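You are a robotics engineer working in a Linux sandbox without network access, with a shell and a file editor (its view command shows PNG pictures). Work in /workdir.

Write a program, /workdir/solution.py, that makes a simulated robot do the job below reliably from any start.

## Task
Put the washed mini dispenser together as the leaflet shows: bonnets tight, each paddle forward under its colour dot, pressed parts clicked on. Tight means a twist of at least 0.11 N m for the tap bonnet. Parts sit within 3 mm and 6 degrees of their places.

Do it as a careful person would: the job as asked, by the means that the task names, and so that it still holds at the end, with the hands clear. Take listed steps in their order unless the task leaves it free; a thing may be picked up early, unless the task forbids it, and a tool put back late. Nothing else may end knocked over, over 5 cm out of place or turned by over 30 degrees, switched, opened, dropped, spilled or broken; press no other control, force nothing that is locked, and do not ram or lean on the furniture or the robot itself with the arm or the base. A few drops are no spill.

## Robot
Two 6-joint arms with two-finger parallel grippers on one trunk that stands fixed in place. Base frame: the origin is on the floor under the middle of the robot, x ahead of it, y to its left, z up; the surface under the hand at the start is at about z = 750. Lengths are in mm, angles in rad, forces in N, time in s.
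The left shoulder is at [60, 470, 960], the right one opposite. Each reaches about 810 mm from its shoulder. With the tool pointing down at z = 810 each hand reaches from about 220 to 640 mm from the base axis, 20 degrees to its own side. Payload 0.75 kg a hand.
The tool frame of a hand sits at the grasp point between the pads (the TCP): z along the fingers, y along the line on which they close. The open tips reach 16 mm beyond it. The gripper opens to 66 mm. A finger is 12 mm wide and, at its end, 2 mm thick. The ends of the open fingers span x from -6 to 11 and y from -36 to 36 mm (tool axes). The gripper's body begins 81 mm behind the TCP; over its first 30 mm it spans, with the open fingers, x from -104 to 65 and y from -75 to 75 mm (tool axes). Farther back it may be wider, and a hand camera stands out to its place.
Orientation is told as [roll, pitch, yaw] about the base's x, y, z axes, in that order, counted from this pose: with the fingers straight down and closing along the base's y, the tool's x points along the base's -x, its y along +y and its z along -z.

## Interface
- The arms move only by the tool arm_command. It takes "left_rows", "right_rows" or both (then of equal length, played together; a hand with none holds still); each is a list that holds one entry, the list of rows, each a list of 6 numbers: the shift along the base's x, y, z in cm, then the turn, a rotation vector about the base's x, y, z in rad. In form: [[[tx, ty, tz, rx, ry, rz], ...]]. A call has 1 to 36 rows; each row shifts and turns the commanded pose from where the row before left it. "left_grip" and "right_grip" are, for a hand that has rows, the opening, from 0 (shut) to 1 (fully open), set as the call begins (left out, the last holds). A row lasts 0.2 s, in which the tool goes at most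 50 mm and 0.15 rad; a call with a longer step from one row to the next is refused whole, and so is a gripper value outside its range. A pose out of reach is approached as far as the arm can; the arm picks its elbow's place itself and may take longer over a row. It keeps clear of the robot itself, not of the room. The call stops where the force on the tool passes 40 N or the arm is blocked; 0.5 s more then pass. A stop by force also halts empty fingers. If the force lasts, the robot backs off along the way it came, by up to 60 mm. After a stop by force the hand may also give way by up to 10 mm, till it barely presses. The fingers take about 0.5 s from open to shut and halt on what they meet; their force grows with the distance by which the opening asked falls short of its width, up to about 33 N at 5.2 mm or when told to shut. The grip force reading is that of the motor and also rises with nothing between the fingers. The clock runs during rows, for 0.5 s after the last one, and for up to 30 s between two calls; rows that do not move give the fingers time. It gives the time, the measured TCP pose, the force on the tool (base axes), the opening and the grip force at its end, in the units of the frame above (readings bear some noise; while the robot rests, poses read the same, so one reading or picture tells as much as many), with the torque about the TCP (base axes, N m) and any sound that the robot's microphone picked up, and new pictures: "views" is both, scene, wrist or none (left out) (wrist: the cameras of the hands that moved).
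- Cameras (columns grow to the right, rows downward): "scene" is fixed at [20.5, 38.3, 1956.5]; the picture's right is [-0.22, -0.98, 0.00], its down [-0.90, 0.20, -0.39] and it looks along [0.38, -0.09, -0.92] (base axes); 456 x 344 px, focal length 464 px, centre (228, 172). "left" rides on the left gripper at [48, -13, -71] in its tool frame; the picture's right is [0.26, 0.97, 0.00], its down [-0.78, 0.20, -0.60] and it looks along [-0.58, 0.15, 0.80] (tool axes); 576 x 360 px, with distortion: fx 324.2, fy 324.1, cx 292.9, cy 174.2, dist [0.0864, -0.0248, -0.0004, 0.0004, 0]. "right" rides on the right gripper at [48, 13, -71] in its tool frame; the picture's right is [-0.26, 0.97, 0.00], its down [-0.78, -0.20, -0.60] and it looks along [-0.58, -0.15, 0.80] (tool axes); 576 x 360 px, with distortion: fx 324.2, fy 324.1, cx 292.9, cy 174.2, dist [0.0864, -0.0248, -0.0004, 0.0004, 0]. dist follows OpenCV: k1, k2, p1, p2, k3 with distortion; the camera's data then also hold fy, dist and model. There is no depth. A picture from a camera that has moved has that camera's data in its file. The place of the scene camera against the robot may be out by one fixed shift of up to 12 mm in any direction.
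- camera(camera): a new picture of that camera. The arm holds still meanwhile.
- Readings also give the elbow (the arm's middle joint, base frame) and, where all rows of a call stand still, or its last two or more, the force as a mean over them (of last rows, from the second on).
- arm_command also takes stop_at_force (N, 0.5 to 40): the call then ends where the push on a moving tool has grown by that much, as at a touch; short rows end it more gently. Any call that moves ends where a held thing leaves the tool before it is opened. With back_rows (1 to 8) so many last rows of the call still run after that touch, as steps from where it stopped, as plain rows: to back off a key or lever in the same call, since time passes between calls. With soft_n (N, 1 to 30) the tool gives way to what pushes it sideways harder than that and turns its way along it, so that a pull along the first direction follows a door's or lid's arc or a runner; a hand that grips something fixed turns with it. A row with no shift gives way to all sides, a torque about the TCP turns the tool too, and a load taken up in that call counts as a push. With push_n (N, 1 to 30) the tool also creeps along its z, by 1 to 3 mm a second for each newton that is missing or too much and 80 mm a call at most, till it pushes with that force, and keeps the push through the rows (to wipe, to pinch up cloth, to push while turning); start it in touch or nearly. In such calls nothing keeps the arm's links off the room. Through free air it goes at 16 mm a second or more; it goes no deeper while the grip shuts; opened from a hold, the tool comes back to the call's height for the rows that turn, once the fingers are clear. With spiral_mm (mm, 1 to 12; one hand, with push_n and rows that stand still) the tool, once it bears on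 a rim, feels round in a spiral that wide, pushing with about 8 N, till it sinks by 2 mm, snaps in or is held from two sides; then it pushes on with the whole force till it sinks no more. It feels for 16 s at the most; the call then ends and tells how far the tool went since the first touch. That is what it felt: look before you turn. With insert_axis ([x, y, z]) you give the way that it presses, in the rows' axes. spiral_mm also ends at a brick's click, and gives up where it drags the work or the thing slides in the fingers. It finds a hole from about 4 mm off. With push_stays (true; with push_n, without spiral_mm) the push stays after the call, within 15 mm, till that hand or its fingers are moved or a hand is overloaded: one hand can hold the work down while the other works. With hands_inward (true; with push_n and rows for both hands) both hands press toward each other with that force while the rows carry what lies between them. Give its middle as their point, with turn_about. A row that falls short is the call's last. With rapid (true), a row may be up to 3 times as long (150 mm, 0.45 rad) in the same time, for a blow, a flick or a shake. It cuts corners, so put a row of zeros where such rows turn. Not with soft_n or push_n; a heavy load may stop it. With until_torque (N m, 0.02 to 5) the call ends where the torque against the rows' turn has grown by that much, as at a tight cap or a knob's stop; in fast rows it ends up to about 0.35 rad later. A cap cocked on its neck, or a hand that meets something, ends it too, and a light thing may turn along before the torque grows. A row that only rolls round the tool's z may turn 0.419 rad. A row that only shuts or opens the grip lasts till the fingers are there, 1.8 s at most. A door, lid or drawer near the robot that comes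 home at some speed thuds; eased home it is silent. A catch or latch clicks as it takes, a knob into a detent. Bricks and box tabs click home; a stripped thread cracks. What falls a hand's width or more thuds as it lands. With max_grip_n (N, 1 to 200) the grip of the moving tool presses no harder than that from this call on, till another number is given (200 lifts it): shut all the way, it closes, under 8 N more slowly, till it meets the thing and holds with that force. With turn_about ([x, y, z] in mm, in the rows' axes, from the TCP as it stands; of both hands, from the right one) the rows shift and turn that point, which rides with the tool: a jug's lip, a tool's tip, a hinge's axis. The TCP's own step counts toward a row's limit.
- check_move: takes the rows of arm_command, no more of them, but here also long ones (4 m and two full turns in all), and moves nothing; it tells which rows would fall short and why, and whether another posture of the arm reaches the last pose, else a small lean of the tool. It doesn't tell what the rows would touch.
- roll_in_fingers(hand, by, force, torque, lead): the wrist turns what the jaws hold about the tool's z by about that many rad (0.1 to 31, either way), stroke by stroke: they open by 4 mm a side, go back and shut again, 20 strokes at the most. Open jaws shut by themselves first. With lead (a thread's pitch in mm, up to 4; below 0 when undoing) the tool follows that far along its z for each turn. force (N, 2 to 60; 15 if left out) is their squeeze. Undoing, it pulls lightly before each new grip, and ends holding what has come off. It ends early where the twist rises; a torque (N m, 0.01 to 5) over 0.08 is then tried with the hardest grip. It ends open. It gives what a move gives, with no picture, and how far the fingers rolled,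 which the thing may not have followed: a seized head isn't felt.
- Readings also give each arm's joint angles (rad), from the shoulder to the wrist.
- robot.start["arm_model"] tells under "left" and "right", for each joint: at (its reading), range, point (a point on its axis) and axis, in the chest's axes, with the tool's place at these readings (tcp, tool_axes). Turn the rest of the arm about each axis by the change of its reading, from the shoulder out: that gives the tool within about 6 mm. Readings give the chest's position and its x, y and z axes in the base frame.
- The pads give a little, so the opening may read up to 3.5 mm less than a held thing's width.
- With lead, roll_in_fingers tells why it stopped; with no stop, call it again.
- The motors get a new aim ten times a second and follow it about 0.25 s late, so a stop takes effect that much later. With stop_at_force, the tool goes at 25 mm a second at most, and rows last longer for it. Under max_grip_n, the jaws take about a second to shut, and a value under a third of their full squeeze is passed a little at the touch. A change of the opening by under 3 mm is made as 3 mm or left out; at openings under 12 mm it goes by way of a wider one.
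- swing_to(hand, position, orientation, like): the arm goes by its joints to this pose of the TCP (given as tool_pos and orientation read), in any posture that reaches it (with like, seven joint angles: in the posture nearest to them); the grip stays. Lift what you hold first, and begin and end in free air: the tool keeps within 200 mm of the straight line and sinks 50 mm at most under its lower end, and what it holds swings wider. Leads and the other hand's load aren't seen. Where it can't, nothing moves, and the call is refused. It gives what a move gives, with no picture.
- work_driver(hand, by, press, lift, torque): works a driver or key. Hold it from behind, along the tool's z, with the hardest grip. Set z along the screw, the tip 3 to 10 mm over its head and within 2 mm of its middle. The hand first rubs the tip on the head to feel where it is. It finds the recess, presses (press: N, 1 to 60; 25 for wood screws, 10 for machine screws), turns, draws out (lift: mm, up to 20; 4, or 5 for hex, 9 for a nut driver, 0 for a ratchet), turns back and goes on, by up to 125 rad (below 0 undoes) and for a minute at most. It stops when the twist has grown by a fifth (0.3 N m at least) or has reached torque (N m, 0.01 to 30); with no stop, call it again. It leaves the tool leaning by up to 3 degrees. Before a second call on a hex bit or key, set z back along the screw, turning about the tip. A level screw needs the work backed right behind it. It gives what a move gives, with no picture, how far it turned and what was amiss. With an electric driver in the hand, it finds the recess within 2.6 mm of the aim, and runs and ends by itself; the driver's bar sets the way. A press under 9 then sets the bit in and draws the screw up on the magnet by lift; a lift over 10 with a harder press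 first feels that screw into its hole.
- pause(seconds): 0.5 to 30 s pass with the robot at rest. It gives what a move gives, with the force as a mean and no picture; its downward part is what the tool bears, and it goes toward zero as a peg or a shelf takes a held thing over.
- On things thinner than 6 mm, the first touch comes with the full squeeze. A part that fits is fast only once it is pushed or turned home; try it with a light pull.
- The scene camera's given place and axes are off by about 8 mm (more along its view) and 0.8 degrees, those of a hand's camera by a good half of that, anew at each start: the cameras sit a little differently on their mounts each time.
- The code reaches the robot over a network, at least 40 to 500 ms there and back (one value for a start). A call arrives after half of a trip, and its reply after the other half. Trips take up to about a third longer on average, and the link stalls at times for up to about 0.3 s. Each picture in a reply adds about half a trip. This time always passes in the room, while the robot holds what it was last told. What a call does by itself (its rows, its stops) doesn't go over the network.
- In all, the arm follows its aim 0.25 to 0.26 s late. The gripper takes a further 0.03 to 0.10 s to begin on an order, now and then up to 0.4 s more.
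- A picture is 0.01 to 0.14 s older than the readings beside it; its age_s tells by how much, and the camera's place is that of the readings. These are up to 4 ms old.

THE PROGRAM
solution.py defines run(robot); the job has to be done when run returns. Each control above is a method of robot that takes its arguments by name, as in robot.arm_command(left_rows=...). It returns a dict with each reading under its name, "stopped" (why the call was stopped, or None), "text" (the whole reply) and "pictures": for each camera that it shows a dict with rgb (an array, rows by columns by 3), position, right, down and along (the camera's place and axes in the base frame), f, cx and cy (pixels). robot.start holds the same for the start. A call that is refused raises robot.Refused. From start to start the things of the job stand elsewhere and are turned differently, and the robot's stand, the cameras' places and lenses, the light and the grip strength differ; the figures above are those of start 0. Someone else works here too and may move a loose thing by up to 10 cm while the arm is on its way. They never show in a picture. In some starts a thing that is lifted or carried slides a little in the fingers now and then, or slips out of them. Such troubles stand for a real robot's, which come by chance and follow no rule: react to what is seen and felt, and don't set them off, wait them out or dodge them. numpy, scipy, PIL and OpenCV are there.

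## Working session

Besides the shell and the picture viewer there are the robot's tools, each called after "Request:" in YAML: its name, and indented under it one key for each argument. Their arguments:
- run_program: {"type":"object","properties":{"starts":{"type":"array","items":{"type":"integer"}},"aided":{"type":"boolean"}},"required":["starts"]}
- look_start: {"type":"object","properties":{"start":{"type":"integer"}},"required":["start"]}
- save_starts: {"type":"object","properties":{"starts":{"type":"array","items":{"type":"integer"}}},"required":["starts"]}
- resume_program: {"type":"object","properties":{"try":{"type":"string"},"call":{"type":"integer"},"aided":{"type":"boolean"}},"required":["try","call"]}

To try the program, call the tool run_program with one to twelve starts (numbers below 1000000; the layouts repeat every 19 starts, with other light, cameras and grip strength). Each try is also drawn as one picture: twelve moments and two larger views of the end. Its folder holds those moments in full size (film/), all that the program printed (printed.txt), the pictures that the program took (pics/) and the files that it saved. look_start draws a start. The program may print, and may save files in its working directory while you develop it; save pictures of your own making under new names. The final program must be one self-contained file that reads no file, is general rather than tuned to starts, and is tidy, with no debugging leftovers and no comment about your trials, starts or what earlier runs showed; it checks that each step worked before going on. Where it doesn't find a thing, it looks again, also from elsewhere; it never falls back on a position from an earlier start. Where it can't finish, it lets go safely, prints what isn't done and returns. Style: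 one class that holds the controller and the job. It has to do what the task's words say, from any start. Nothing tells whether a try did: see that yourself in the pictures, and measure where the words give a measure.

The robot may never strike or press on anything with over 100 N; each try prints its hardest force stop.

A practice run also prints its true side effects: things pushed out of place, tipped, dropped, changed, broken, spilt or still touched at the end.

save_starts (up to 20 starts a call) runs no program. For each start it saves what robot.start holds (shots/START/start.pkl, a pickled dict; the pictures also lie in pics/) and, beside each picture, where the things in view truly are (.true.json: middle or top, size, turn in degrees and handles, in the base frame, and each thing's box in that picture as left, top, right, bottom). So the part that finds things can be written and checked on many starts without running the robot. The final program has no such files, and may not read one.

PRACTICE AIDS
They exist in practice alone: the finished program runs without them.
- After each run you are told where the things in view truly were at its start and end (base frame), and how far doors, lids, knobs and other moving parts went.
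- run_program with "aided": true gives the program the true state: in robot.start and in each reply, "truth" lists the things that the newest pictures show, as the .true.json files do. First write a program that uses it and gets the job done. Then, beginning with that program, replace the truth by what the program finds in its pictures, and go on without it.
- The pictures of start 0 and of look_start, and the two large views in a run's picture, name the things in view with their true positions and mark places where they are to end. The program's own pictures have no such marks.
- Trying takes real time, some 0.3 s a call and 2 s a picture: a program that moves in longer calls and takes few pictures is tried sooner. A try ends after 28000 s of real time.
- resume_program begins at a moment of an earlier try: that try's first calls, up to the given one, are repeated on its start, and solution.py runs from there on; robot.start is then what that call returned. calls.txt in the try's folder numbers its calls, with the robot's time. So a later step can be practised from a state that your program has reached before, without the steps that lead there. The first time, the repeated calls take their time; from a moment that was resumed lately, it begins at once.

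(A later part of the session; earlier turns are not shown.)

```bash
cd /workdir; wc -l src/*.py; cat src/a_geo.py src/b_mod.py
```

```text
  173 src/a_geo.py
  166 src/b_mod.py
  168 src/c_vis.py
  175 src/d_est.py
  247 src/e_mov.py
  165 src/f_fnd.py
  203 src/g_hnd.py
  261 src/h_job.py
 1558 total
"""Puts the washed mini dispenser together as its leaflet shows.

Lengths are in mm, angles in rad, forces in N. A pose is a 4 x 4 matrix; a step between two poses is a shift
and a rotation vector. The hand cameras match the outlines of simple models of all things. One Kalman filter
holds where the things are, how they sit in the fingers, and how far the arms and cameras are from their readings.
"""
from itertools import product
from types import SimpleNamespace as Record

import cv2
import numpy as np
from numpy.linalg import inv, norm
from scipy.sparse.csgraph import dijkstra
from scipy.spatial import cKDTree
from scipy.spatial.transform import Rotation

DEG = np.pi / 180
UP = np.array([0.0, 0.0, 1.0])
TABLE = 750.0
TRAY_FLOOR = 754.0


# ---------------------------------------------------------------- poses and kinematics

SHOULDER = {"left": np.array([60.0, 470.0, 960.0]), "right": np.array([60.0, -470.0, 960.0])}
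UPPER_ARM, ELBOW_SET, FOREARM, HAND = np.hypot(60, 300), np.arctan2(60, 300), 300.0, 200.0
JOINT_LOW = np.array([-2.9, -1.7, 0.42, -2.9, 0.3, -2.95])
JOINT_HIGH = np.array([2.9, 1.17, 2.9, 2.9, 2.15, 2.95])
WORK_LOW, WORK_HIGH = np.array([[-2.8, -1.6, 0.44, -0.95, 0.42, -2.6], [2.8, 1.15, 2.8, 0.95, 2.13, 2.6]])  # for fine work
SLIP = np.array([2.5, 3.5, 5, 3, 3.5, 3.5]) * 1e-3  # how unevenly each joint follows its command
AIM_DOUBT = np.array([2, 2, 2, 0.006, 0.006, 0.004])
FINE = [1, 0, 4]  # the three joints that shift the tool by a few centimetres most evenly
STIFFNESS = np.array([145, 235, 300, 80, 150, 60]) * 1e3  # N mm for each rad


def frame(position=(0, 0, 0), turn=(0, 0, 0)):
    pose = np.eye(4)
    pose[:3, :3], pose[:3, 3] = cv2.Rodrigues(np.array(turn, float))[0], position
    return pose


def spun(angle):
    return frame(turn=(0, 0, angle))


def raised(pose, height):
    return frame((0, 0, height)) @ pose


def nudged(pose, step):
    """The pose shifted, and turned about its own origin."""
    result = frame(pose[:3, 3] + step[:3], step[3:])
    result[:3, :3] = result[:3, :3] @ pose[:3, :3]
    return result


def step_to(start, end):
    return np.r_[end[:3, 3] - start[:3, 3], Rotation.from_matrix(end[:3, :3] @ start[:3, :3].T).as_rotvec()]


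def carried(pose, points):
    return np.asarray(points, float) @ pose[..., :3, :3].swapaxes(-1, -2) + (
        pose[:3, 3] if pose.ndim == 2 else pose[:, None, :3, 3])


def unit(vectors):
    return vectors / (norm(vectors, axis=-1, keepdims=True) + 1e-12)


def heading(vector):
    return np.arctan2(vector[1], vector[0])


def slopes(function, at, step=1e-5):
    """Jacobian by differences."""
    value = function(at)
    return np.stack([(function(at + change) - value) / step for change in np.eye(len(at)) * step], -1)


def forward(joints):
    """Tool poses and elbows, from the shoulder, for one row of joint angles or many."""
    q = np.atleast_2d(joints)
    elbow = Rotation.from_euler("ZY", np.c_[q[:, 0], q[:, 1] + ELBOW_SET]).apply(UPPER_ARM * UP)
    forearm = Rotation.from_euler("ZY", np.c_[q[:, 0], q[:, 1] + q[:, 2]])
    tool = np.tile(np.eye(4), (len(q), 1, 1))
    tool[:, :3, :3] = (forearm * Rotation.from_euler("ZYZ", q[:, 3:])).as_matrix()
    tool[:, :3, 3] = elbow + forearm.apply(FOREARM * UP) + HAND * tool[:, :3, 2]
    return (tool, elbow) if np.ndim(joints) == 2 else (tool[0], elbow[0])


def inverse(tools):
    """Joint angles, elbow up, for one tool pose or many; a stretched arm where they are out of reach."""
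    tool = np.reshape(tools, (-1, 4, 4))
    x, y, z = (tool[:, :3, 3] - HAND * tool[:, :3, 2]).T
    bend = np.arccos(np.clip((x * x + y * y + z * z - UPPER_ARM ** 2 - FOREARM ** 2) / (2 * UPPER_ARM * FOREARM), -1, 1))
    lean = np.arctan2(np.hypot(x, y), z) - np.arctan2(FOREARM * np.sin(bend), UPPER_ARM + FOREARM * np.cos(bend))
    forearm = Rotation.from_euler("ZY", np.c_[np.arctan2(y, x), lean + bend]).as_matrix()
    w = forearm.swapaxes(1, 2) @ tool[:, :3, :3]
    q = np.c_[np.arctan2(y, x), lean - ELBOW_SET, bend + ELBOW_SET, np.arctan2(w[:, 1, 2], w[:, 0, 2]),
              np.arccos(np.clip(w[:, 2, 2], -1, 1)), np.arctan2(w[:, 2, 1], -w[:, 2, 0])]
    return q if np.ndim(tools) == 3 else q[0]


def command(joints, trend=0.0):
    """The command that brings the joints to these angles against their weight and, turning that way, their friction."""
    fore = FOREARM * np.sin(joints[1] + joints[2])
    reach = UPPER_ARM * np.sin(joints[1] + ELBOW_SET) + fore
    sag = [0, 0.057 * reach - 3, 0.02 * fore, 0, 10 * np.sin(joints[1] + joints[2] + joints[4]), 0]
    return joints + (trend * np.array([2.6, 4.4 + 0.033 * reach, 7.8, 2.2, 3.5, 2.2]) - sag) / 1000


def tool_axes(azimuth, lean):
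    """Fingers down, but leaning so that they point a little toward the azimuth; the camera trails behind."""
    return spun(azimuth) @ frame(turn=(0, np.pi - lean, 0))


# ---------------------------------------------------------------- models

def ring(radius, z, long=0.0, wide=0.0, sides=32):
    """A level circle, or a rectangle with round corners whose straight parts span +-long and +-wide."""
    angle = (np.arange(sides) + 0.5) * 2 * np.pi / sides
    c, s = np.cos(angle), np.sin(angle)
    radius = max(radius, 0.02) * (1 + (np.pi / sides) ** 2 / 3)
    return np.c_[radius * c + long * np.sign(c), radius * s + wide * np.sign(s), np.full(sides, float(z))]


def loft(rings, pose=np.eye(4), marks=None, contour=True):
    """The skin over a run of rings: from the bottom outward, up the outside, and in again at the top.

    marks numbers the rings that show as edges (by default, those where the skin bends sharply); contour tells
    whether the solid's outline shows, too.
    """
    here = carried(pose, rings)
    along = np.roll(here, -1, 1)
    normal = unit(np.cross(along[1:] - here[:-1], here[1:] - along[:-1]))
    faces = np.concatenate([np.stack([here[:-1], along[:-1], along[1:]], 2),
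                            np.stack([here[:-1], along[1:], here[1:]], 2)]).reshape(-1, 3, 3)
    rounds = np.stack([here[1:-1], along[1:-1], normal[1:], normal[:-1]], 2)
    seams = np.stack([here[:-1], here[1:], np.roll(normal, 1, 1), normal], 2)
    edges = np.concatenate([rounds, seams]).reshape(-1, 4, 3)
    sharp = (edges[:, 2] * edges[:, 3]).sum(1) < 0.8
    if marks is not None:
        sharp = np.isin(np.arange(len(edges)) // here.shape[1] + 1, marks)
    keep = (sharp | contour) & (norm(edges[:, 1] - edges[:, 0], axis=1) > 0.05)
    area = norm(np.cross(faces[:, 1] - faces[:, 0], faces[:, 2] - faces[:, 0]), axis=1)
    return Record(faces=faces[area > 0.1], edges=edges[keep], sharp=sharp[keep])


def lathe(profile, at=(0, 0, 0), turn=(0, 0, 0), sides=32, **shown):
    """A solid of revolution, or a rounded box, from the arguments of its rings."""
    return loft([ring(*row, sides=sides) for row in profile], frame(at, turn), **shown)


def block(low, high, **shown):
    (x, y, z), middle = np.subtract(high, low) / 2, np.add(high, low) / 2
    return lathe([(0, -z), (0, -z, x, y), (0, z, x, y), (0, z)], middle, sides=4, **shown)


def surface(faces, spacing):
    """Points all over these triangles, about this far apart."""
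    area = norm(np.cross(faces[:, 1] - faces[:, 0], faces[:, 2] - faces[:, 0]), axis=1) / 2
    random, count = np.random.default_rng(0), int(8 * area.sum() / spacing ** 2)
    points = np.einsum("ni,nij->nj", random.dirichlet([1, 1, 1], count),
                       faces[random.choice(len(faces), count, p=area / area.sum())])
    points = np.vstack([faces.reshape(-1, 3), points])
    return points[np.unique(np.round(points / spacing), axis=0, return_index=True)[1]]


def model(*solids, spacing=3.0):
    shape = Record(**{key: np.concatenate([vars(solid)[key] for solid in solids]) for key in vars(solids[0])})
    shape.points = surface(shape.faces, spacing)
    shape.low, shape.high = shape.points.min(0), shape.points.max(0)
    return shape


def finger(width, side, grown=0.0):
    """One finger in the tool's frame, with the jaws this far apart."""
    tip = np.array([[-1, 0, 15.7], [8.8, 0, 15.7], [8.8, 2.1, 15.7], [-1, 2.1, 15.7]])
    root = np.array([[-29, 7.6, -62], [20, 7.6, -62], [24.5, 35.5, -62], [-29, 35.5, -62]])
    back = root - [0, 0, 19]
    rings = np.array([np.tile(back.mean(0), (4, 1)), back, root, tip, np.tile(tip.mean(0), (4, 1))])
    rings = (rings + grown * np.array([[-1, -1, 1], [1, -1, 1], [1, 1, 1], [-1, 1, 1]]) + [0, width / 2, 0]) * [1, side, 1]
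    return loft(rings[:, ::side])


def finger_edges(width):
    """The edges of the fingers that stand out against the room, as a model."""
    lines = np.array([[[-1.5, 0.14, 14.3], [-17, 4.36, -28.6]], [[0.5, 0, 15.7], [7.3, 0, 15.7]],
                      [[9.1, 2.7, 14.3], [14.9, 15.1, -14.6]]]) + [0, width / 2, 0]
    lines = np.concatenate([lines, lines * [1, -1, 1]])
    edges = np.concatenate([lines, np.tile([0.0, 0.0, -1.0], (6, 2, 1))], 1)
    return Record(faces=np.zeros((0, 3, 3)), edges=edges, sharp=np.ones(6, bool))


FACING = (0, -np.pi / 2, 0)  # turns a solid's axis toward the front of the dispenser
TANK = np.array([39.5, 0.0, 229.0])
PEG = np.array([39.5, 0.0, 164.5])
BOSS = np.array([99.0, -75.7, 238.8])
TAPS = {"red": np.array([-90.8, 48.15, 167.9]), "blue": np.array([-90.8, -48.15, 167.9])}
DOTS = {colour: np.array([-45.0, tap[1], 206.2]) for colour, tap in TAPS.items()}
UNSEEN = {"marks": (), "contour": False}


def line(start, end, normal):
    """A lone edge that shows from one side."""
    return Record(faces=np.zeros((0, 3, 3)), edges=np.array([[start, end, normal, normal]], float), sharp=np.ones(1, bool))


def dispenser_model():
    """Its origin is on the table under its middle; x runs from its front to its back."""
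    solids = [
        lathe([(0, 0), (24, 0, 60, 76), (24, 223, 60, 76), (17, 229, 61, 76), (61.8, 229), (61.8, 160), (54, 152),
               (6.2, 152), (6.2, PEG[2]), (0, PEG[2])], TANK * [1, 1, 0], sides=64, marks=(4,), contour=False),
        lathe([(0, -9), (4.4, -9), (4.4, 0), (0, 0)], BOSS, **UNSEEN),
        block((-125.5, -83, 0), (-44, 83, 7), **UNSEEN), block((-60, -86, 0), (-44, 86, 30), **UNSEEN),
        line((-44.6, -69, 183.3), (-44.6, 69, 183.3), (-1, 0, 0))]
    for tap, dot in zip(TAPS.values(), DOTS.values()):
        side = np.sign(tap[1])
        solids += [
            lathe([(0, -52), (4.5, -52), (6, -39), (13.1, -35), (13.1, 0), (9.6, 0), (9.6, -18), (0, -18)], tap,
                  marks=(5,), contour=False),
            lathe([(13.12, -32), (13.12, -19.2), (13.12, -1)], tap, marks=(1,)),
            line((-44.6, side * 70.45, 120), (-44.6, side * 70.45, 182), (-1, 0, 0)),
            lathe([(0, 0), (15, 0), (15, 3), (9, 3), (9, 36), (0, 36)], (-44, tap[1], 142), FACING, **UNSEEN),
            lathe([(0, -0.3), (6.95, -0.3), (6.95, 0), (0, 0)], dot, FACING, marks=(2,), contour=False),
            block((-123, side * 79.7 - 3, 0), (-60, side * 79.7 + 3, 16), **UNSEEN)]
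    return model(*solids, spacing=4.0)


def surroundings_model():
    """Room to keep out of, behind the trays, in the dispenser's frame."""
    leaning = [[(135, y, 0), (290, y, 0), (290, y, 280), (275, y, 280)] for y in (-120, -620)]
    return model(loft(np.array(leaning), **UNSEEN), block((235, -120, 0), (245, 620, 450), **UNSEEN), spacing=12.0)


def paddle_model():
    """The hub stands on the origin and the blade slopes down along -x."""
    half = np.array([(-8.3, 7.0), (-24.7, 13.8), (-41.7, 13.7), (-46, 10.6), (-47.9, 6.3)])
    rim = np.r_[half, half[::-1] * [1, -1]]
    top = np.c_[rim, 20.05 + 0.347 * rim[:, 0]]
    low = top - 3 * UP
    blade = loft(np.array([np.tile(low.mean(0), (10, 1)), low, top, np.tile(top.mean(0), (10, 1))]), marks=(2,), contour=False)
    return model(lathe([(0, 0.2), (8.9, 0.2), (8.9, 17.35), (6.5, 19.9), (0, 19.9)], marks=(3,)), blade, spacing=2.0)


def kind(shape, tint, probes, hold, width, turns=0, floor=0.0, squash=1.0, grain=1e-4):
    """A kind of part.

    tint is its colour, as the logs of red and blue over green; probes are points where that and its grain show.
    hold is the point that the fingertips pinch, and width how thick the part is there. turns tells how many times it looks the
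    same in a full turn (0 for round ones), floor how high it lies over a tray, and squash how a grip flattens it.
    """
    edges = shape.edges * ([[1, squash, 1]] * 2 + [[squash, 1, squash]] * 2)
    pinched = Record(**{**vars(shape), "faces": shape.faces * [1, squash, 1], "edges": edges})
    return Record(shape=shape, pinched=pinched, tint=np.array(tint), probes=np.array(probes, float), hold=np.array(hold, float),
                  width=width, turns=turns, floor=floor, grain=grain)


def upright(*heights):
    return [(0, 0, z) for z in heights]


KINDS = {
    "baffle": kind(
        model(lathe([(0, 17.4), (47.6, 17.4), (47.6, 19.8), (9, 19.8), (9, 34), (8, 35), (0, 35)], sides=48, marks=(3, 5)),
              lathe([(0, 0), (43, 0), (43, 17.4), (0, 17.4)], **UNSEEN)),
        (-0.5, 0.42), ring(36, 20, sides=8), (0, 0, 28.5), 18.0, floor=-1.0),
    "collar": kind(
        model(lathe([(0, 0.5), (32.5, 0.5), (58, 30), (58, 39.6), (77.8, 39.6), (77.8, 41.9), (74.6, 47.1), (59.8, 47.9),
                     (56.2, 44.3), (55.3, 31), (30.9, 4.2), (9.8, 4.2), (9.8, 21.2), (0, 21.2)], sides=48, marks=(7, 9, 10, 12))),
        (0, 0), np.r_[ring(67, 47, sides=8), upright(21)], (0, 0, 15), 19.6),
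    "spike": kind(
        model(lathe([(0, 0.5), (13.5, 0.5), (13.5, 15.9), (12.2, 16.9), (8.55, 16.9), (8.55, 27), (7.45, 33), (4.8, 37.5),
                     (2.5, 39), (0, 39)], marks=(2, 3, 4)), spacing=2.0),
        (0.04, -0.15), upright(8, 15, 22, 30), (0, 0, 24), 17.1),
    "filter": kind(
        model(lathe([(0, 0.2), (10, 0.2), (10, 18.5), (8.5, 19.6), (6.55, 19.9), (0, 19.9)], marks=(4,)), spacing=2.0),
        (-0.52, -0.46), ring(8, 3, sides=6), (0, 0, 14), 20.0),
    "pan": kind(
        model(lathe([(0, 1), (6, 1, 21.4, 67.6), (7.5, 3, 21.4, 67.6), (7.5, 23.6, 21.4, 67.6), (4.75, 23.6, 21.4, 67.6),
                     (4.75, 4, 21.4, 67.6), (0, 4)], sides=16, marks=(4,)),
              *[line((-23, side * 65.5, 18.5), (23, side * 65.5, 18.5), (0, -side, 0.1)) for side in (1, -1)]),
        (0, 0), ring(0, 15, 14, 58, sides=4).tolist() + upright(15), (27.5, 0, 15), 2.8, turns=2),
    "grille": kind(
        model(block((-24.3, -70.2, 0.5), (24.3, 70.2, 3.8), marks=()), block((-20.4, -3.7, 3.8), (20.4, 3.7, 13.5), marks=(2,))),
        (-0.03, 0.05), ring(0, 3, 22, 50, sides=4).tolist() + upright(10), (-14, 0, 10), 7.4, turns=2, floor=8.0),
    "plunger": kind(
        model(lathe([(0, 1), (8.1, 1), (8.9, 2), (8.9, 13.5), (8.1, 14.3), (3, 14.3), (3, 51.3), (2.3, 52), (0, 52)], marks=(5,)),
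              spacing=2.0),
        (0.11, -0.42), upright(2, 4, 6), (0, 0, 42), 6.0, squash=0.7),
    "spring": kind(
        model(lathe([(0, 1.3), (6.05, 1.3), (6.05, 16.7), (4.7, 16.7), (4.7, 2), (0, 2)], marks=()), spacing=2.0),
        (-0.07, -0.02), np.r_[ring(4, 4, sides=4), ring(4, 13, sides=4)], (0, 0, 13), 13.0, grain=0.09),
    "bonnet": kind(
        model(lathe([(0, 0.4), (16.5, 0.4), (16.5, 24.7), (15.3, 26), (3.8, 26), (3.8, 10), (0, 10)], marks=(2, 4)), spacing=2.0),
        (0, 0), np.r_[ring(10, 26, sides=4), upright(5)], (0, 0, 17), 33.0),
    "red paddle": kind(paddle_model(), (0.8, 0.09), [(0, 0, 15), (-20, 0, 13), (-40, 7, 7), (-40, -7, 7)], (0, 0, 13.5), 17.8, 1),
    "blue paddle": kind(paddle_model(), (-0.36, 0.52), [(0, 0, 15), (-20, 0, 13), (-40, 7, 7), (-40, -7, 7)], (0, 0, 13.5), 17.8, 1),
}


PINCH = np.array([3.5, 0.0, 13.0])  # where the fingertips meet a part, in the tool's frame
HUB = np.array([3.0, 0.0, 13.0])  # the same for a part that they turn
HEEL, TOE = np.array([7.0, 0.0, 15.7]), np.array([-1.0, 0.0, 15.7])  # where shut, leaning fingers press down and ahead
THREAD, PITCH = 6.0, 2.0  # how far a bonnet goes down its thread, and how far in a turn
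STROKE_STEP = 8 * DEG
TIGHT = 0.17  # N m; the twist of a tight bonnet, with a margin
PUSHES = (6, 13, 18, 22, 26, 30)
SQUEEZE = {"spring": 8, "bonnet": 26}
LEANS = np.array([0, 8, 15, 21, 25, 28, 31, 34, 38, 45]) * DEG


# Views of the dispenser (spot, distance, slope, swing), and spots round it where its parts lie
VIEWS = {"right": [((-30, 0, 200), 250, 55, 15), ((-70, 0, 170), 220, 30, -45), ((-70, 0, 170), 220, 45, 15),
                   ((-70, 0, 150), 230, 60, -30)],
         "left": [((-30, 0, 200), 280, 40, 0), ((-70, 0, 170), 240, 30, 35), ((-70, 0, 170), 250, 50, -10)]}
SPOTS = {"right": [(20, -290, 10), (-120, -230, 10), (-120, -370, 10), (-60, -300, 10), (20, -200, 10), (20, -390, 10),
                   (-170, -60, 0), (-170, 50, 0), (-60, -480, 0), (-180, -300, 0)],
         "left": [(-100, 270, 10), (-60, 390, 10), (50, 420, 10), (50, 270, 10), (-130, 400, 10), (120, 330, 10),
                  (-30, 500, 0), (-30, 180, 0), (-180, 200, 0)]}
TRAYS = model(block((-200, 143, 0), (110, 450, 12)), block((-205, -440, 0), (105, -128, 12)), spacing=6.0).points
TANK_REACH = 640.0  # how far from its shoulder the hand can work down in the tank


def opening(part):
    """How wide the fingers go down round a part."""
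    return max(part.kind.width + 15, 24)


def hand_points(width):
    """Points on the fingers and on the rest of the hand, in the tool's frame."""
    fingers = FINGER_POINTS + [0, width / 2, 0]
    return np.vstack([fingers, fingers * [1, -1, 1], PALM_POINTS])


FINGER_POINTS = np.vstack([surface(finger(0, 1).faces, 7.0), [p for p in surface(finger(0, 1).faces, 3.0) if p[2] > -8]])
PALM_POINTS = model(block((-20, -75, -108), (28, 75, -81)), block((-104, -25, -140), (-20, 25, -84)),
                    block((-35, -28, -215), (25, 28, -108)), spacing=10.0).points
CAMERA_POINTS = model(block((-8, -8, -17), (8, 8, 0)), spacing=6.0).points
```

```bash
cd /workdir; cat src/c_vis.py src/d_est.py
```

```text
# ---------------------------------------------------------------- pictures

CONTRAST = np.array([[0.33, 0.33, 0.33], [1.0, -1.0, 0.0], [-0.4, -0.4, 0.8]], np.float32)


def prepare(picture):
    """A picture with what the matching needs: smooth colours, their tint and grain, and how they change at two scales."""
    rgb = picture["rgb"].astype(np.float32)
    view = Record(rgb=rgb, smooth=cv2.GaussianBlur(rgb, (0, 0), 0.6), dist=np.array(picture["dist"], float),
                  focal=np.array([picture["f"], picture["fy"]]), centre=np.array([picture["cx"], picture["cy"]]),
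                  free=np.zeros(rgb.shape[:2], np.uint8), changes={})
    view.free[3:-3, 3:-3] = 1
    logs = np.log(view.smooth + 10)
    view.tint = logs[..., [0, 2]] - logs[..., [1]]
    view.grain = cv2.GaussianBlur(np.abs(logs - cv2.GaussianBlur(logs, (0, 0), 2.0)).mean(2), (0, 0), 1.5)
    for blur in (1.2, 2.5):
        colours = cv2.GaussianBlur(np.log(rgb + 15), (0, 0), blur) @ CONTRAST.T
        dy, dx = np.gradient(colours * 2.5 * blur, axis=(0, 1))
        view.changes[blur] = np.dstack([(dx * dx - dy * dy).sum(2), 2 * (dx * dy).sum(2)])
    return view


def project(view, points):
    """Pixels of points given in the camera's frame."""
    flat = points[..., :2] / np.maximum(points[..., 2:], 1.0)
    r2 = np.minimum((flat ** 2).sum(-1, keepdims=True), 2.0)
    return flat * (1 + view.dist[0] * r2 + view.dist[1] * r2 * r2) * view.focal + view.centre


def sight(view, pixel):
    """The direction, in the camera's frame, that a pixel sees."""
    flat = (np.asarray(pixel, float) - view.centre) / view.focal
    for _ in range(5):
        flat = flat + (pixel - project(view, np.r_[flat, 1.0])) / view.focal
    return unit(np.r_[flat, 1.0])


def lookup(image, pixels):
    column = np.clip(pixels[..., 0] + 0.5, 0, image.shape[1] - 1).astype(int)
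    return image[np.clip(pixels[..., 1] + 0.5, 0, image.shape[0] - 1).astype(int), column]


def hidden(points, faces, slack=1.2):
    """Which points lie behind one of the triangles; all in the camera's frame."""
    if not len(points):
        return np.zeros(0, bool)
    faces = faces[(np.linalg.det(faces) < -1e-3) & (faces[:, :, 2].max(1) > 1)]
    flat, corners = points[:, :2] / points[:, 2:], faces[:, :, :2] / np.maximum(faces[:, :, 2:], 1e-3)
    faces = faces[((corners.max(1) > flat.min(0)) & (corners.min(1) < flat.max(0))).all(1)]
    shares = inv(faces.swapaxes(1, 2)).astype(np.float32) @ points.T.astype(np.float32)
    return ((shares.min(1) > -1e-5) & (shares.sum(1) > 1 + slack / norm(points, axis=1))).any(0)


def outline(view, shape, pose, blockers=(), count=300, spacing=3.0, masked=True):
    """Points on the edges of a model that should show, and their directions; pose and result in the camera's frame."""
    start, end, before, after = shape.edges.swapaxes(0, 1)
    toward = inv(pose)[:3, 3] - start
    first, second = (toward * before).sum(1) > 0, (toward * after).sum(1) > 0
    convex = (np.cross(before, after) * (end - start)).sum(1) > 0
    shown = np.where(first == second, first & shape.sharp, convex)
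    start, end = carried(pose, start[shown]), carried(pose, end[shown])
    ahead = (start[:, 2] > 20) & (end[:, 2] > 20)
    start, end = start[ahead], end[ahead]
    length = np.r_[0, np.cumsum(np.minimum(norm(project(view, end) - project(view, start), axis=1), 300))]
    spacing = max(spacing, length[-1] / count / 2)
    where = np.interp(np.arange(spacing / 2, length[-1], spacing), length, np.arange(len(length)))
    index = where.astype(int)
    points = start[index] + (where - index)[:, None] * (end - start)[index]
    keep = lookup(view.free, project(view, points)) >= masked
    keep[keep] = ~hidden(points[keep], np.concatenate([carried(pose, shape.faces), *blockers]))
    return points[keep], unit(end - start)[index][keep]


def across(view, points, directions):
    """Pixels of edge points, and the directions across the edge there."""
    pixels = project(view, points)
    along = unit(project(view, points + 0.1 * directions) - pixels)
    return pixels, along[:, ::-1] * [-1, 1]


def edginess(view, pixels, normals, blur):
    """From 0 to 1, how clearly the picture has an edge of that direction at those pixels."""
    doubled = np.c_[normals[:, 0] ** 2 - normals[:, 1] ** 2, 2 * normals[:, 0] * normals[:, 1]].astype(np.float32)
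    change = lookup(view.changes[blur], pixels)
    size = np.sqrt(np.hypot(change[..., 0], change[..., 1])) + 1e-6
    agreement = np.maximum((change * doubled).sum(-1) / size ** 2, 0)
    return np.where(lookup(view.free, pixels) > 0, agreement ** 2 * size / (size + 0.12), 0.12)


def edges_across(view, pixels, normals, reach):
    """For every half pixel along each normal: where exactly an edge lies there, and its contrast, which is 0 for none."""
    steps = np.arange(-reach - 1, reach + 1.01, 0.5)
    sideways = normals[:, None, None, ::-1] * [-1, 1] * np.array([-1.0, 0.0, 1.0])[:, None]
    line = pixels[:, None] + steps[:, None] * normals[:, None]
    grid = (line[:, :, None] + sideways).reshape(len(pixels), -1, 2).astype(np.float32)
    colours = cv2.remap(view.smooth, grid, None, cv2.INTER_CUBIC).reshape(len(pixels), -1, 3, 3).mean(2)
    contrast = norm((colours[:, 2:] - colours[:, :-2]) @ CONTRAST.T, axis=2) / (colours.mean((1, 2)) + 15)[:, None]
    low, middle, high = contrast[:, :-2], contrast[:, 1:-1], contrast[:, 2:]
    peak = (middle >= low) & (middle >= high) & (lookup(view.free, line[:, 2:-2]) > 0)
    fine = 0.25 * (low - high) / np.minimum(low - 2 * middle + high, -1e-9)
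    return steps[2:-2] + np.clip(fine, -0.5, 0.5), middle * peak


def pixel_slopes(view, points, pose):
    """How the pixels of a model's points move with a step of its pose."""
    by_point = np.stack([(project(view, points + 0.01 * axis) - project(view, points)) / 0.01 for axis in np.eye(3)], -1)
    return np.concatenate([by_point, np.cross((points - pose[:3, 3])[:, None], by_point)], -1)


def refine(view, shape, guess, doubt, blockers, step, reach, rivals=0):
    """Draws a model's outline onto the edges within reach of it; see match.

    Rivals start some pixels off, in case it lies on the wrong one of two close edges.
    """
    pose, prior = nudged(guess, step), inv(doubt)
    points, directions = outline(view, shape, pose, blockers)
    if len(points) < 12:
        return None
    pixels, normals = across(view, points, directions)
    gaps, contrasts = edges_across(view, pixels, normals, reach + 6 * bool(rivals))
    rows = np.einsum("ni,nij->nj", normals, pixel_slopes(view, points, pose))
    scatter = np.linalg.cholesky(inv(prior / 3 + rows.T @ rows / len(rows) / 1.2 ** 2))
    tries = step + np.r_[np.zeros((1, 6)), np.random.default_rng(0).normal(size=(rivals, 6))] @ scatter.T
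    targets, each = gaps + (rows @ step)[:, None], np.arange(len(rows))
    for _ in range(4 if rivals else 1):
        off = (targets - (tries @ rows.T)[..., None]) / (0.7 * reach)
        nearest = (np.log(contrasts + 1e-30) - off ** 2).argmax(2)
        target, contrast = targets[each, nearest], contrasts[each, nearest]
        trust = contrast ** 2 / (contrast ** 2 + 0.04 ** 2) * min(1.0, 60 / len(points)) / 0.6 ** 2
        for _ in range(4):
            weighted = rows.T * (trust / (1 + ((target - tries @ rows.T) / (0.3 * reach)) ** 2))[:, None]
            covers = inv(prior + weighted @ rows)
            tries = (covers @ (weighted @ target[..., None]))[..., 0]
    share = np.mean((np.abs(target - tries @ rows.T) < 1.0) & (contrast > 0.02), axis=1)
    surprise = np.sqrt((tries @ prior * tries).sum(1))
    merit = share - 0.008 * surprise ** 2
    best = merit.argmax()
    return Record(step=tries[best], cover=covers[best], count=len(rows), share=share[best], surprise=surprise[best], merit=merit[best])


def match(view, shape, guess, doubt, blockers=()):
    """Fits a model to the picture, from a guess of its pose in the camera's frame and that guess's covariance.

    Gives the step from the guess, its covariance, and the share of the outline that the picture bears out.
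    """
    step, random, root = np.zeros(6), np.random.default_rng(0), np.linalg.cholesky(doubt)
    points, directions = outline(view, shape, guess, blockers, count=150)
    if len(points) < 12:
        return None
    pixels, normals = across(view, points, directions)
    moves = pixel_slopes(view, points, guess) @ root
    spread, tries = np.sqrt(np.median((moves ** 2).sum((1, 2)))), np.zeros((1, 6))
    for width in (w for w in (1.3, 0.5, 0.25, 0.12, 0.06) if w * spread > 0.7):
        tries = np.vstack([tries, tries[random.integers(len(tries), size=1500)] + width * random.normal(size=(1500, 6))])
        places = pixels + (tries @ moves.reshape(-1, 6).T).reshape(len(tries), -1, 2)
        merit = edginess(view, places, normals, 2.5 if width * spread > 3 else 1.2).mean(1)
        tries = tries[np.argsort(0.004 * (tries ** 2).sum(1) - merit)[:12]]
        step = root @ tries[0]
    fits = [Record(step=step)]
    for reach, rivals in ((4.0, 0), (3.0, 0), (2.0, 0), (1.5, 0), (2.0, 80), (2.0, 0), (1.5, 0)):
        if rivals and not 0.4 < fits[-1].share < 0.9:
            break
        fits.append(refine(view, shape, guess, doubt, blockers, fits[-1].step, reach, rivals))
        if fits[-1] is None:
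            return None
    return fits[-1] if fits[-1].merit > fits[4].merit + 0.02 else fits[4]


# ---------------------------------------------------------------- the controller and the job

ARM_DOUBT = np.r_[np.array([1.2, 0.7, 0.5, 2.5, 1.8, 2.2]) * DEG, 7, 7, 3]
WOBBLE = np.r_[[0.5] * 3, [0.12 * DEG] * 3]  # what the arm's error model leaves over; it changes with the posture
MOUNT_DOUBT = np.r_[[4.0] * 3, [0.5 * DEG] * 3]


def doubts(xy, z, tilt, yaw):
    return np.array([xy, xy, z, tilt * DEG, tilt * DEG, yaw * DEG])


class Assembler:
    def __init__(self, robot):
        self.robot, self.reply, self.fast = robot, robot.start, False
        self.state, self.cover, self.things = np.zeros(0), np.zeros((0, 0)), []
        self.left, self.right = self.add_arm("left"), self.add_arm("right")
        self.dispenser = self.add_thing("dispenser", dispenser_model())
        self.surroundings = self.add_thing("surroundings", surroundings_model())
        names = [*KINDS, "plunger", "spring", "bonnet"]
        self.parts = [self.add_thing(name, KINDS[name].shape, KINDS[name]) for name in sorted(names, key=names.index)]
        self.spare = self.add_unknowns(doubts(0.1, 0.1, 0.05, 0.05))

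    # ------------------------------------------------------------ the filter

    def add_unknowns(self, doubt):
        index = len(self.state) + np.arange(len(doubt))
        self.state, self.cover = np.pad(self.state, (0, len(doubt))), np.pad(self.cover, (0, len(doubt)))
        self.cover[index, index] = np.square(doubt)
        return index

    def add_arm(self, name):
        arm = Record(number=name, name=name, parent=None, anchor=None, index=self.add_unknowns(np.r_[ARM_DOUBT, 3, 3, 3, WOBBLE[3:]]),
                     joints=self.read_joints(name), width=self.reply[name + "_gripper_width"])
        self.state[arm.index[8]] = -4.0  # the arms hang a little lower than they read
        arm.white = np.zeros(2)
        self.restart(arm, 1.0)
        picture = self.reply["pictures"][name]
        axes = Rotation.from_matrix(np.array([picture["right"], picture["down"], picture["along"]]).T).as_rotvec()
        arm.camera = Record(parent=arm, index=self.add_unknowns(MOUNT_DOUBT),
                            anchor=inv(forward(arm.joints)[0]) @ frame(picture["position"] - SHOULDER[name], axes))
        return arm

    def add_thing(self, name, shape, kind=None):
        thing = Record(number=len(self.things), name=name, shape=shape, kind=kind, parent=None, anchor=None, hint=None,
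                       index=self.add_unknowns(np.ones(6)))
        self.things.append(thing)
        return thing

    def other(self, arm):
        return self.left if arm is self.right else self.right

    def read_joints(self, name):
        """The six angles that move; those of the left arm are read as in a mirror."""
        return np.delete(self.reply[name + "_joint angles"], 2) * ([-1, 1, 1, -1, 1, -1] if name == "left" else 1)

    def put(self, thing, pose, doubt, parent=None):
        """Starts a thing's estimate anew, at a pose in its parent's frame."""
        thing.anchor, thing.parent = pose, parent
        self.state[thing.index] = self.cover[thing.index] = self.cover[:, thing.index] = 0
        self.loosen(thing, doubt)

    def loosen(self, thing, doubt):
        """Adds to the doubt of a thing's pose: one figure for each axis, or rows of steps that it may have taken."""
        steps = np.diag(doubt) if np.ndim(doubt) == 1 else doubt
        self.cover[np.ix_(thing.index, thing.index)] += steps.T @ steps

    def note_joints(self, arm, joints):
        """Takes a new reading; the farther the arm went, the less is known of its wobble."""
        went, index = norm(joints - arm.joints), arm.index[9:]
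        kept = np.exp(-went / 0.5 - min(went / 0.02, 0.15))
        self.state[index] *= kept
        self.cover[index] *= kept
        self.cover[:, index] *= kept
        self.cover[index, index] += (1 - kept ** 2) * WOBBLE ** 2
        arm.joints = joints

    def where(self, thing, state=None):
        """The true pose of an arm's tool, a camera or a thing."""
        own = (self.state if state is None else state)[thing.index]
        if thing.anchor is None:
            return nudged(forward(thing.joints + own[:6])[0], own[9:] + np.r_[SHOULDER[thing.name] + own[6:9], 0, 0, 0])
        pose = nudged(thing.anchor, own)
        return pose if thing.parent is None else self.where(thing.parent, state) @ pose

    def seen_from(self, camera, thing):
        """A thing's pose in a camera's frame, and how that changes with the filter's state."""
        index, links = set(), [camera, thing]
        for link in links:
            index.update(link.index)
            links += [link.parent] if link.parent else []
        index = sorted(index)

        def relative(values):
            state = self.state.copy()
            state[index] = values
            return inv(self.where(camera, state)) @ self.where(thing, state)

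        pose, jacobian = relative(self.state[index]), np.zeros((6, len(self.state)))
        jacobian[:, index] = slopes(lambda values: step_to(pose, relative(values)), self.state[index])
        return pose, jacobian

    def learn(self, view, thing, fitter):
        """Lets the fitter correct a thing's expected pose in a picture, and spreads that over the filter's state."""
        guess, jacobian = self.seen_from(view.arm.camera, thing)
        doubt = jacobian @ self.cover @ jacobian.T + np.diag(doubts(0.03, 0.03, 0.02, 0.02) ** 2)
        fit = fitter(guess, doubt)
        if fit:
            gain = self.cover @ jacobian.T @ inv(doubt)
            change = gain @ fit.step
            self.state += change
            self.state += gain @ step_to(inv(self.where(view.arm.camera)) @ self.where(thing), nudged(guess, fit.step))
            self.cover += np.diag((0.03 * change) ** 2) - gain @ (doubt - fit.cover) @ gain.T
            self.cover = (self.cover + self.cover.T) / 2
        return fit

    def observe(self, view, thing, least=0.55):
        """The match of a thing where it is expected, or None; with it, its estimate and the arm's get better."""
        def fitter(guess, doubt):
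            fit = self.last_fit = match(view, thing.shape, guess, doubt, self.blockers(view, thing))
            if fit and fit.share > least and fit.surprise < 6 and self.grain_fits(view, thing, nudged(guess, fit.step)):
                return fit
        return self.learn(view, thing, fitter)

    @staticmethod
    def grain_fits(view, thing, pose):
        """Tells the coils of a spring from smooth things with a like outline."""
        return not thing.kind or lookup(view.grain, project(view, carried(pose, thing.kind.probes))).mean() > 0.6 * thing.kind.grain

    def track(self, view, thing, doubt, least=0.55):
        """Whether a thing shows that may have moved by up to about that much."""
        before, best = (self.state, self.cover), (0.0, self.state, self.cover)
        for rank, share in enumerate((0.06, 0.3, 1.0)):
            self.state, self.cover = (values.copy() for values in before)
            self.loosen(thing, share * doubt)
            fit = self.observe(view, thing, least)
            merit = fit.merit - 0.55 * rank / np.sqrt(fit.count) if fit else 0
            if merit > best[0]:
                best = merit, self.state, self.cover
            if best[0] > 0.8:
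                break
        merit, self.state, self.cover = best
        return merit > 0

    def blockers(self, view, but):
        if but.parent is view.arm:
            return []
        into = inv(self.where(view.arm.camera))
        return [carried(into @ self.where(thing), thing.shape.faces) for thing in self.things
                if thing not in (but, self.surroundings) and thing.anchor is not None]

    # ------------------------------------------------------------ looking

    def take_view(self, arm):
        view = prepare(self.reply["pictures"][arm.name])
        view.arm = arm
        return view

    def snap(self, arm, grip=None):
        self.send(arm, np.zeros((1, 6)), grip, views="wrist")
        view = self.take_view(arm)
        self.mask_fingers(view)
        return view

    def mask_fingers(self, view):
        into = inv(self.where(view.arm.camera)) @ self.where(view.arm)
        for side in (1, -1):
            corners = carried(into, finger(view.arm.width, side, 0.8).faces).reshape(-1, 3)
            cv2.fillConvexPoly(view.free, cv2.convexHull(project(view, corners[corners[:, 2] > 3]).astype(np.int32)), 0)

    def calibrate_camera(self, view):
        """The fingers in a picture tell how the camera sits on the hand."""
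        fingers = Record(kind=None, parent=view.arm, anchor=np.eye(4), index=self.spare, shape=finger_edges(view.arm.width))
        return self.observe(view, fingers)
```

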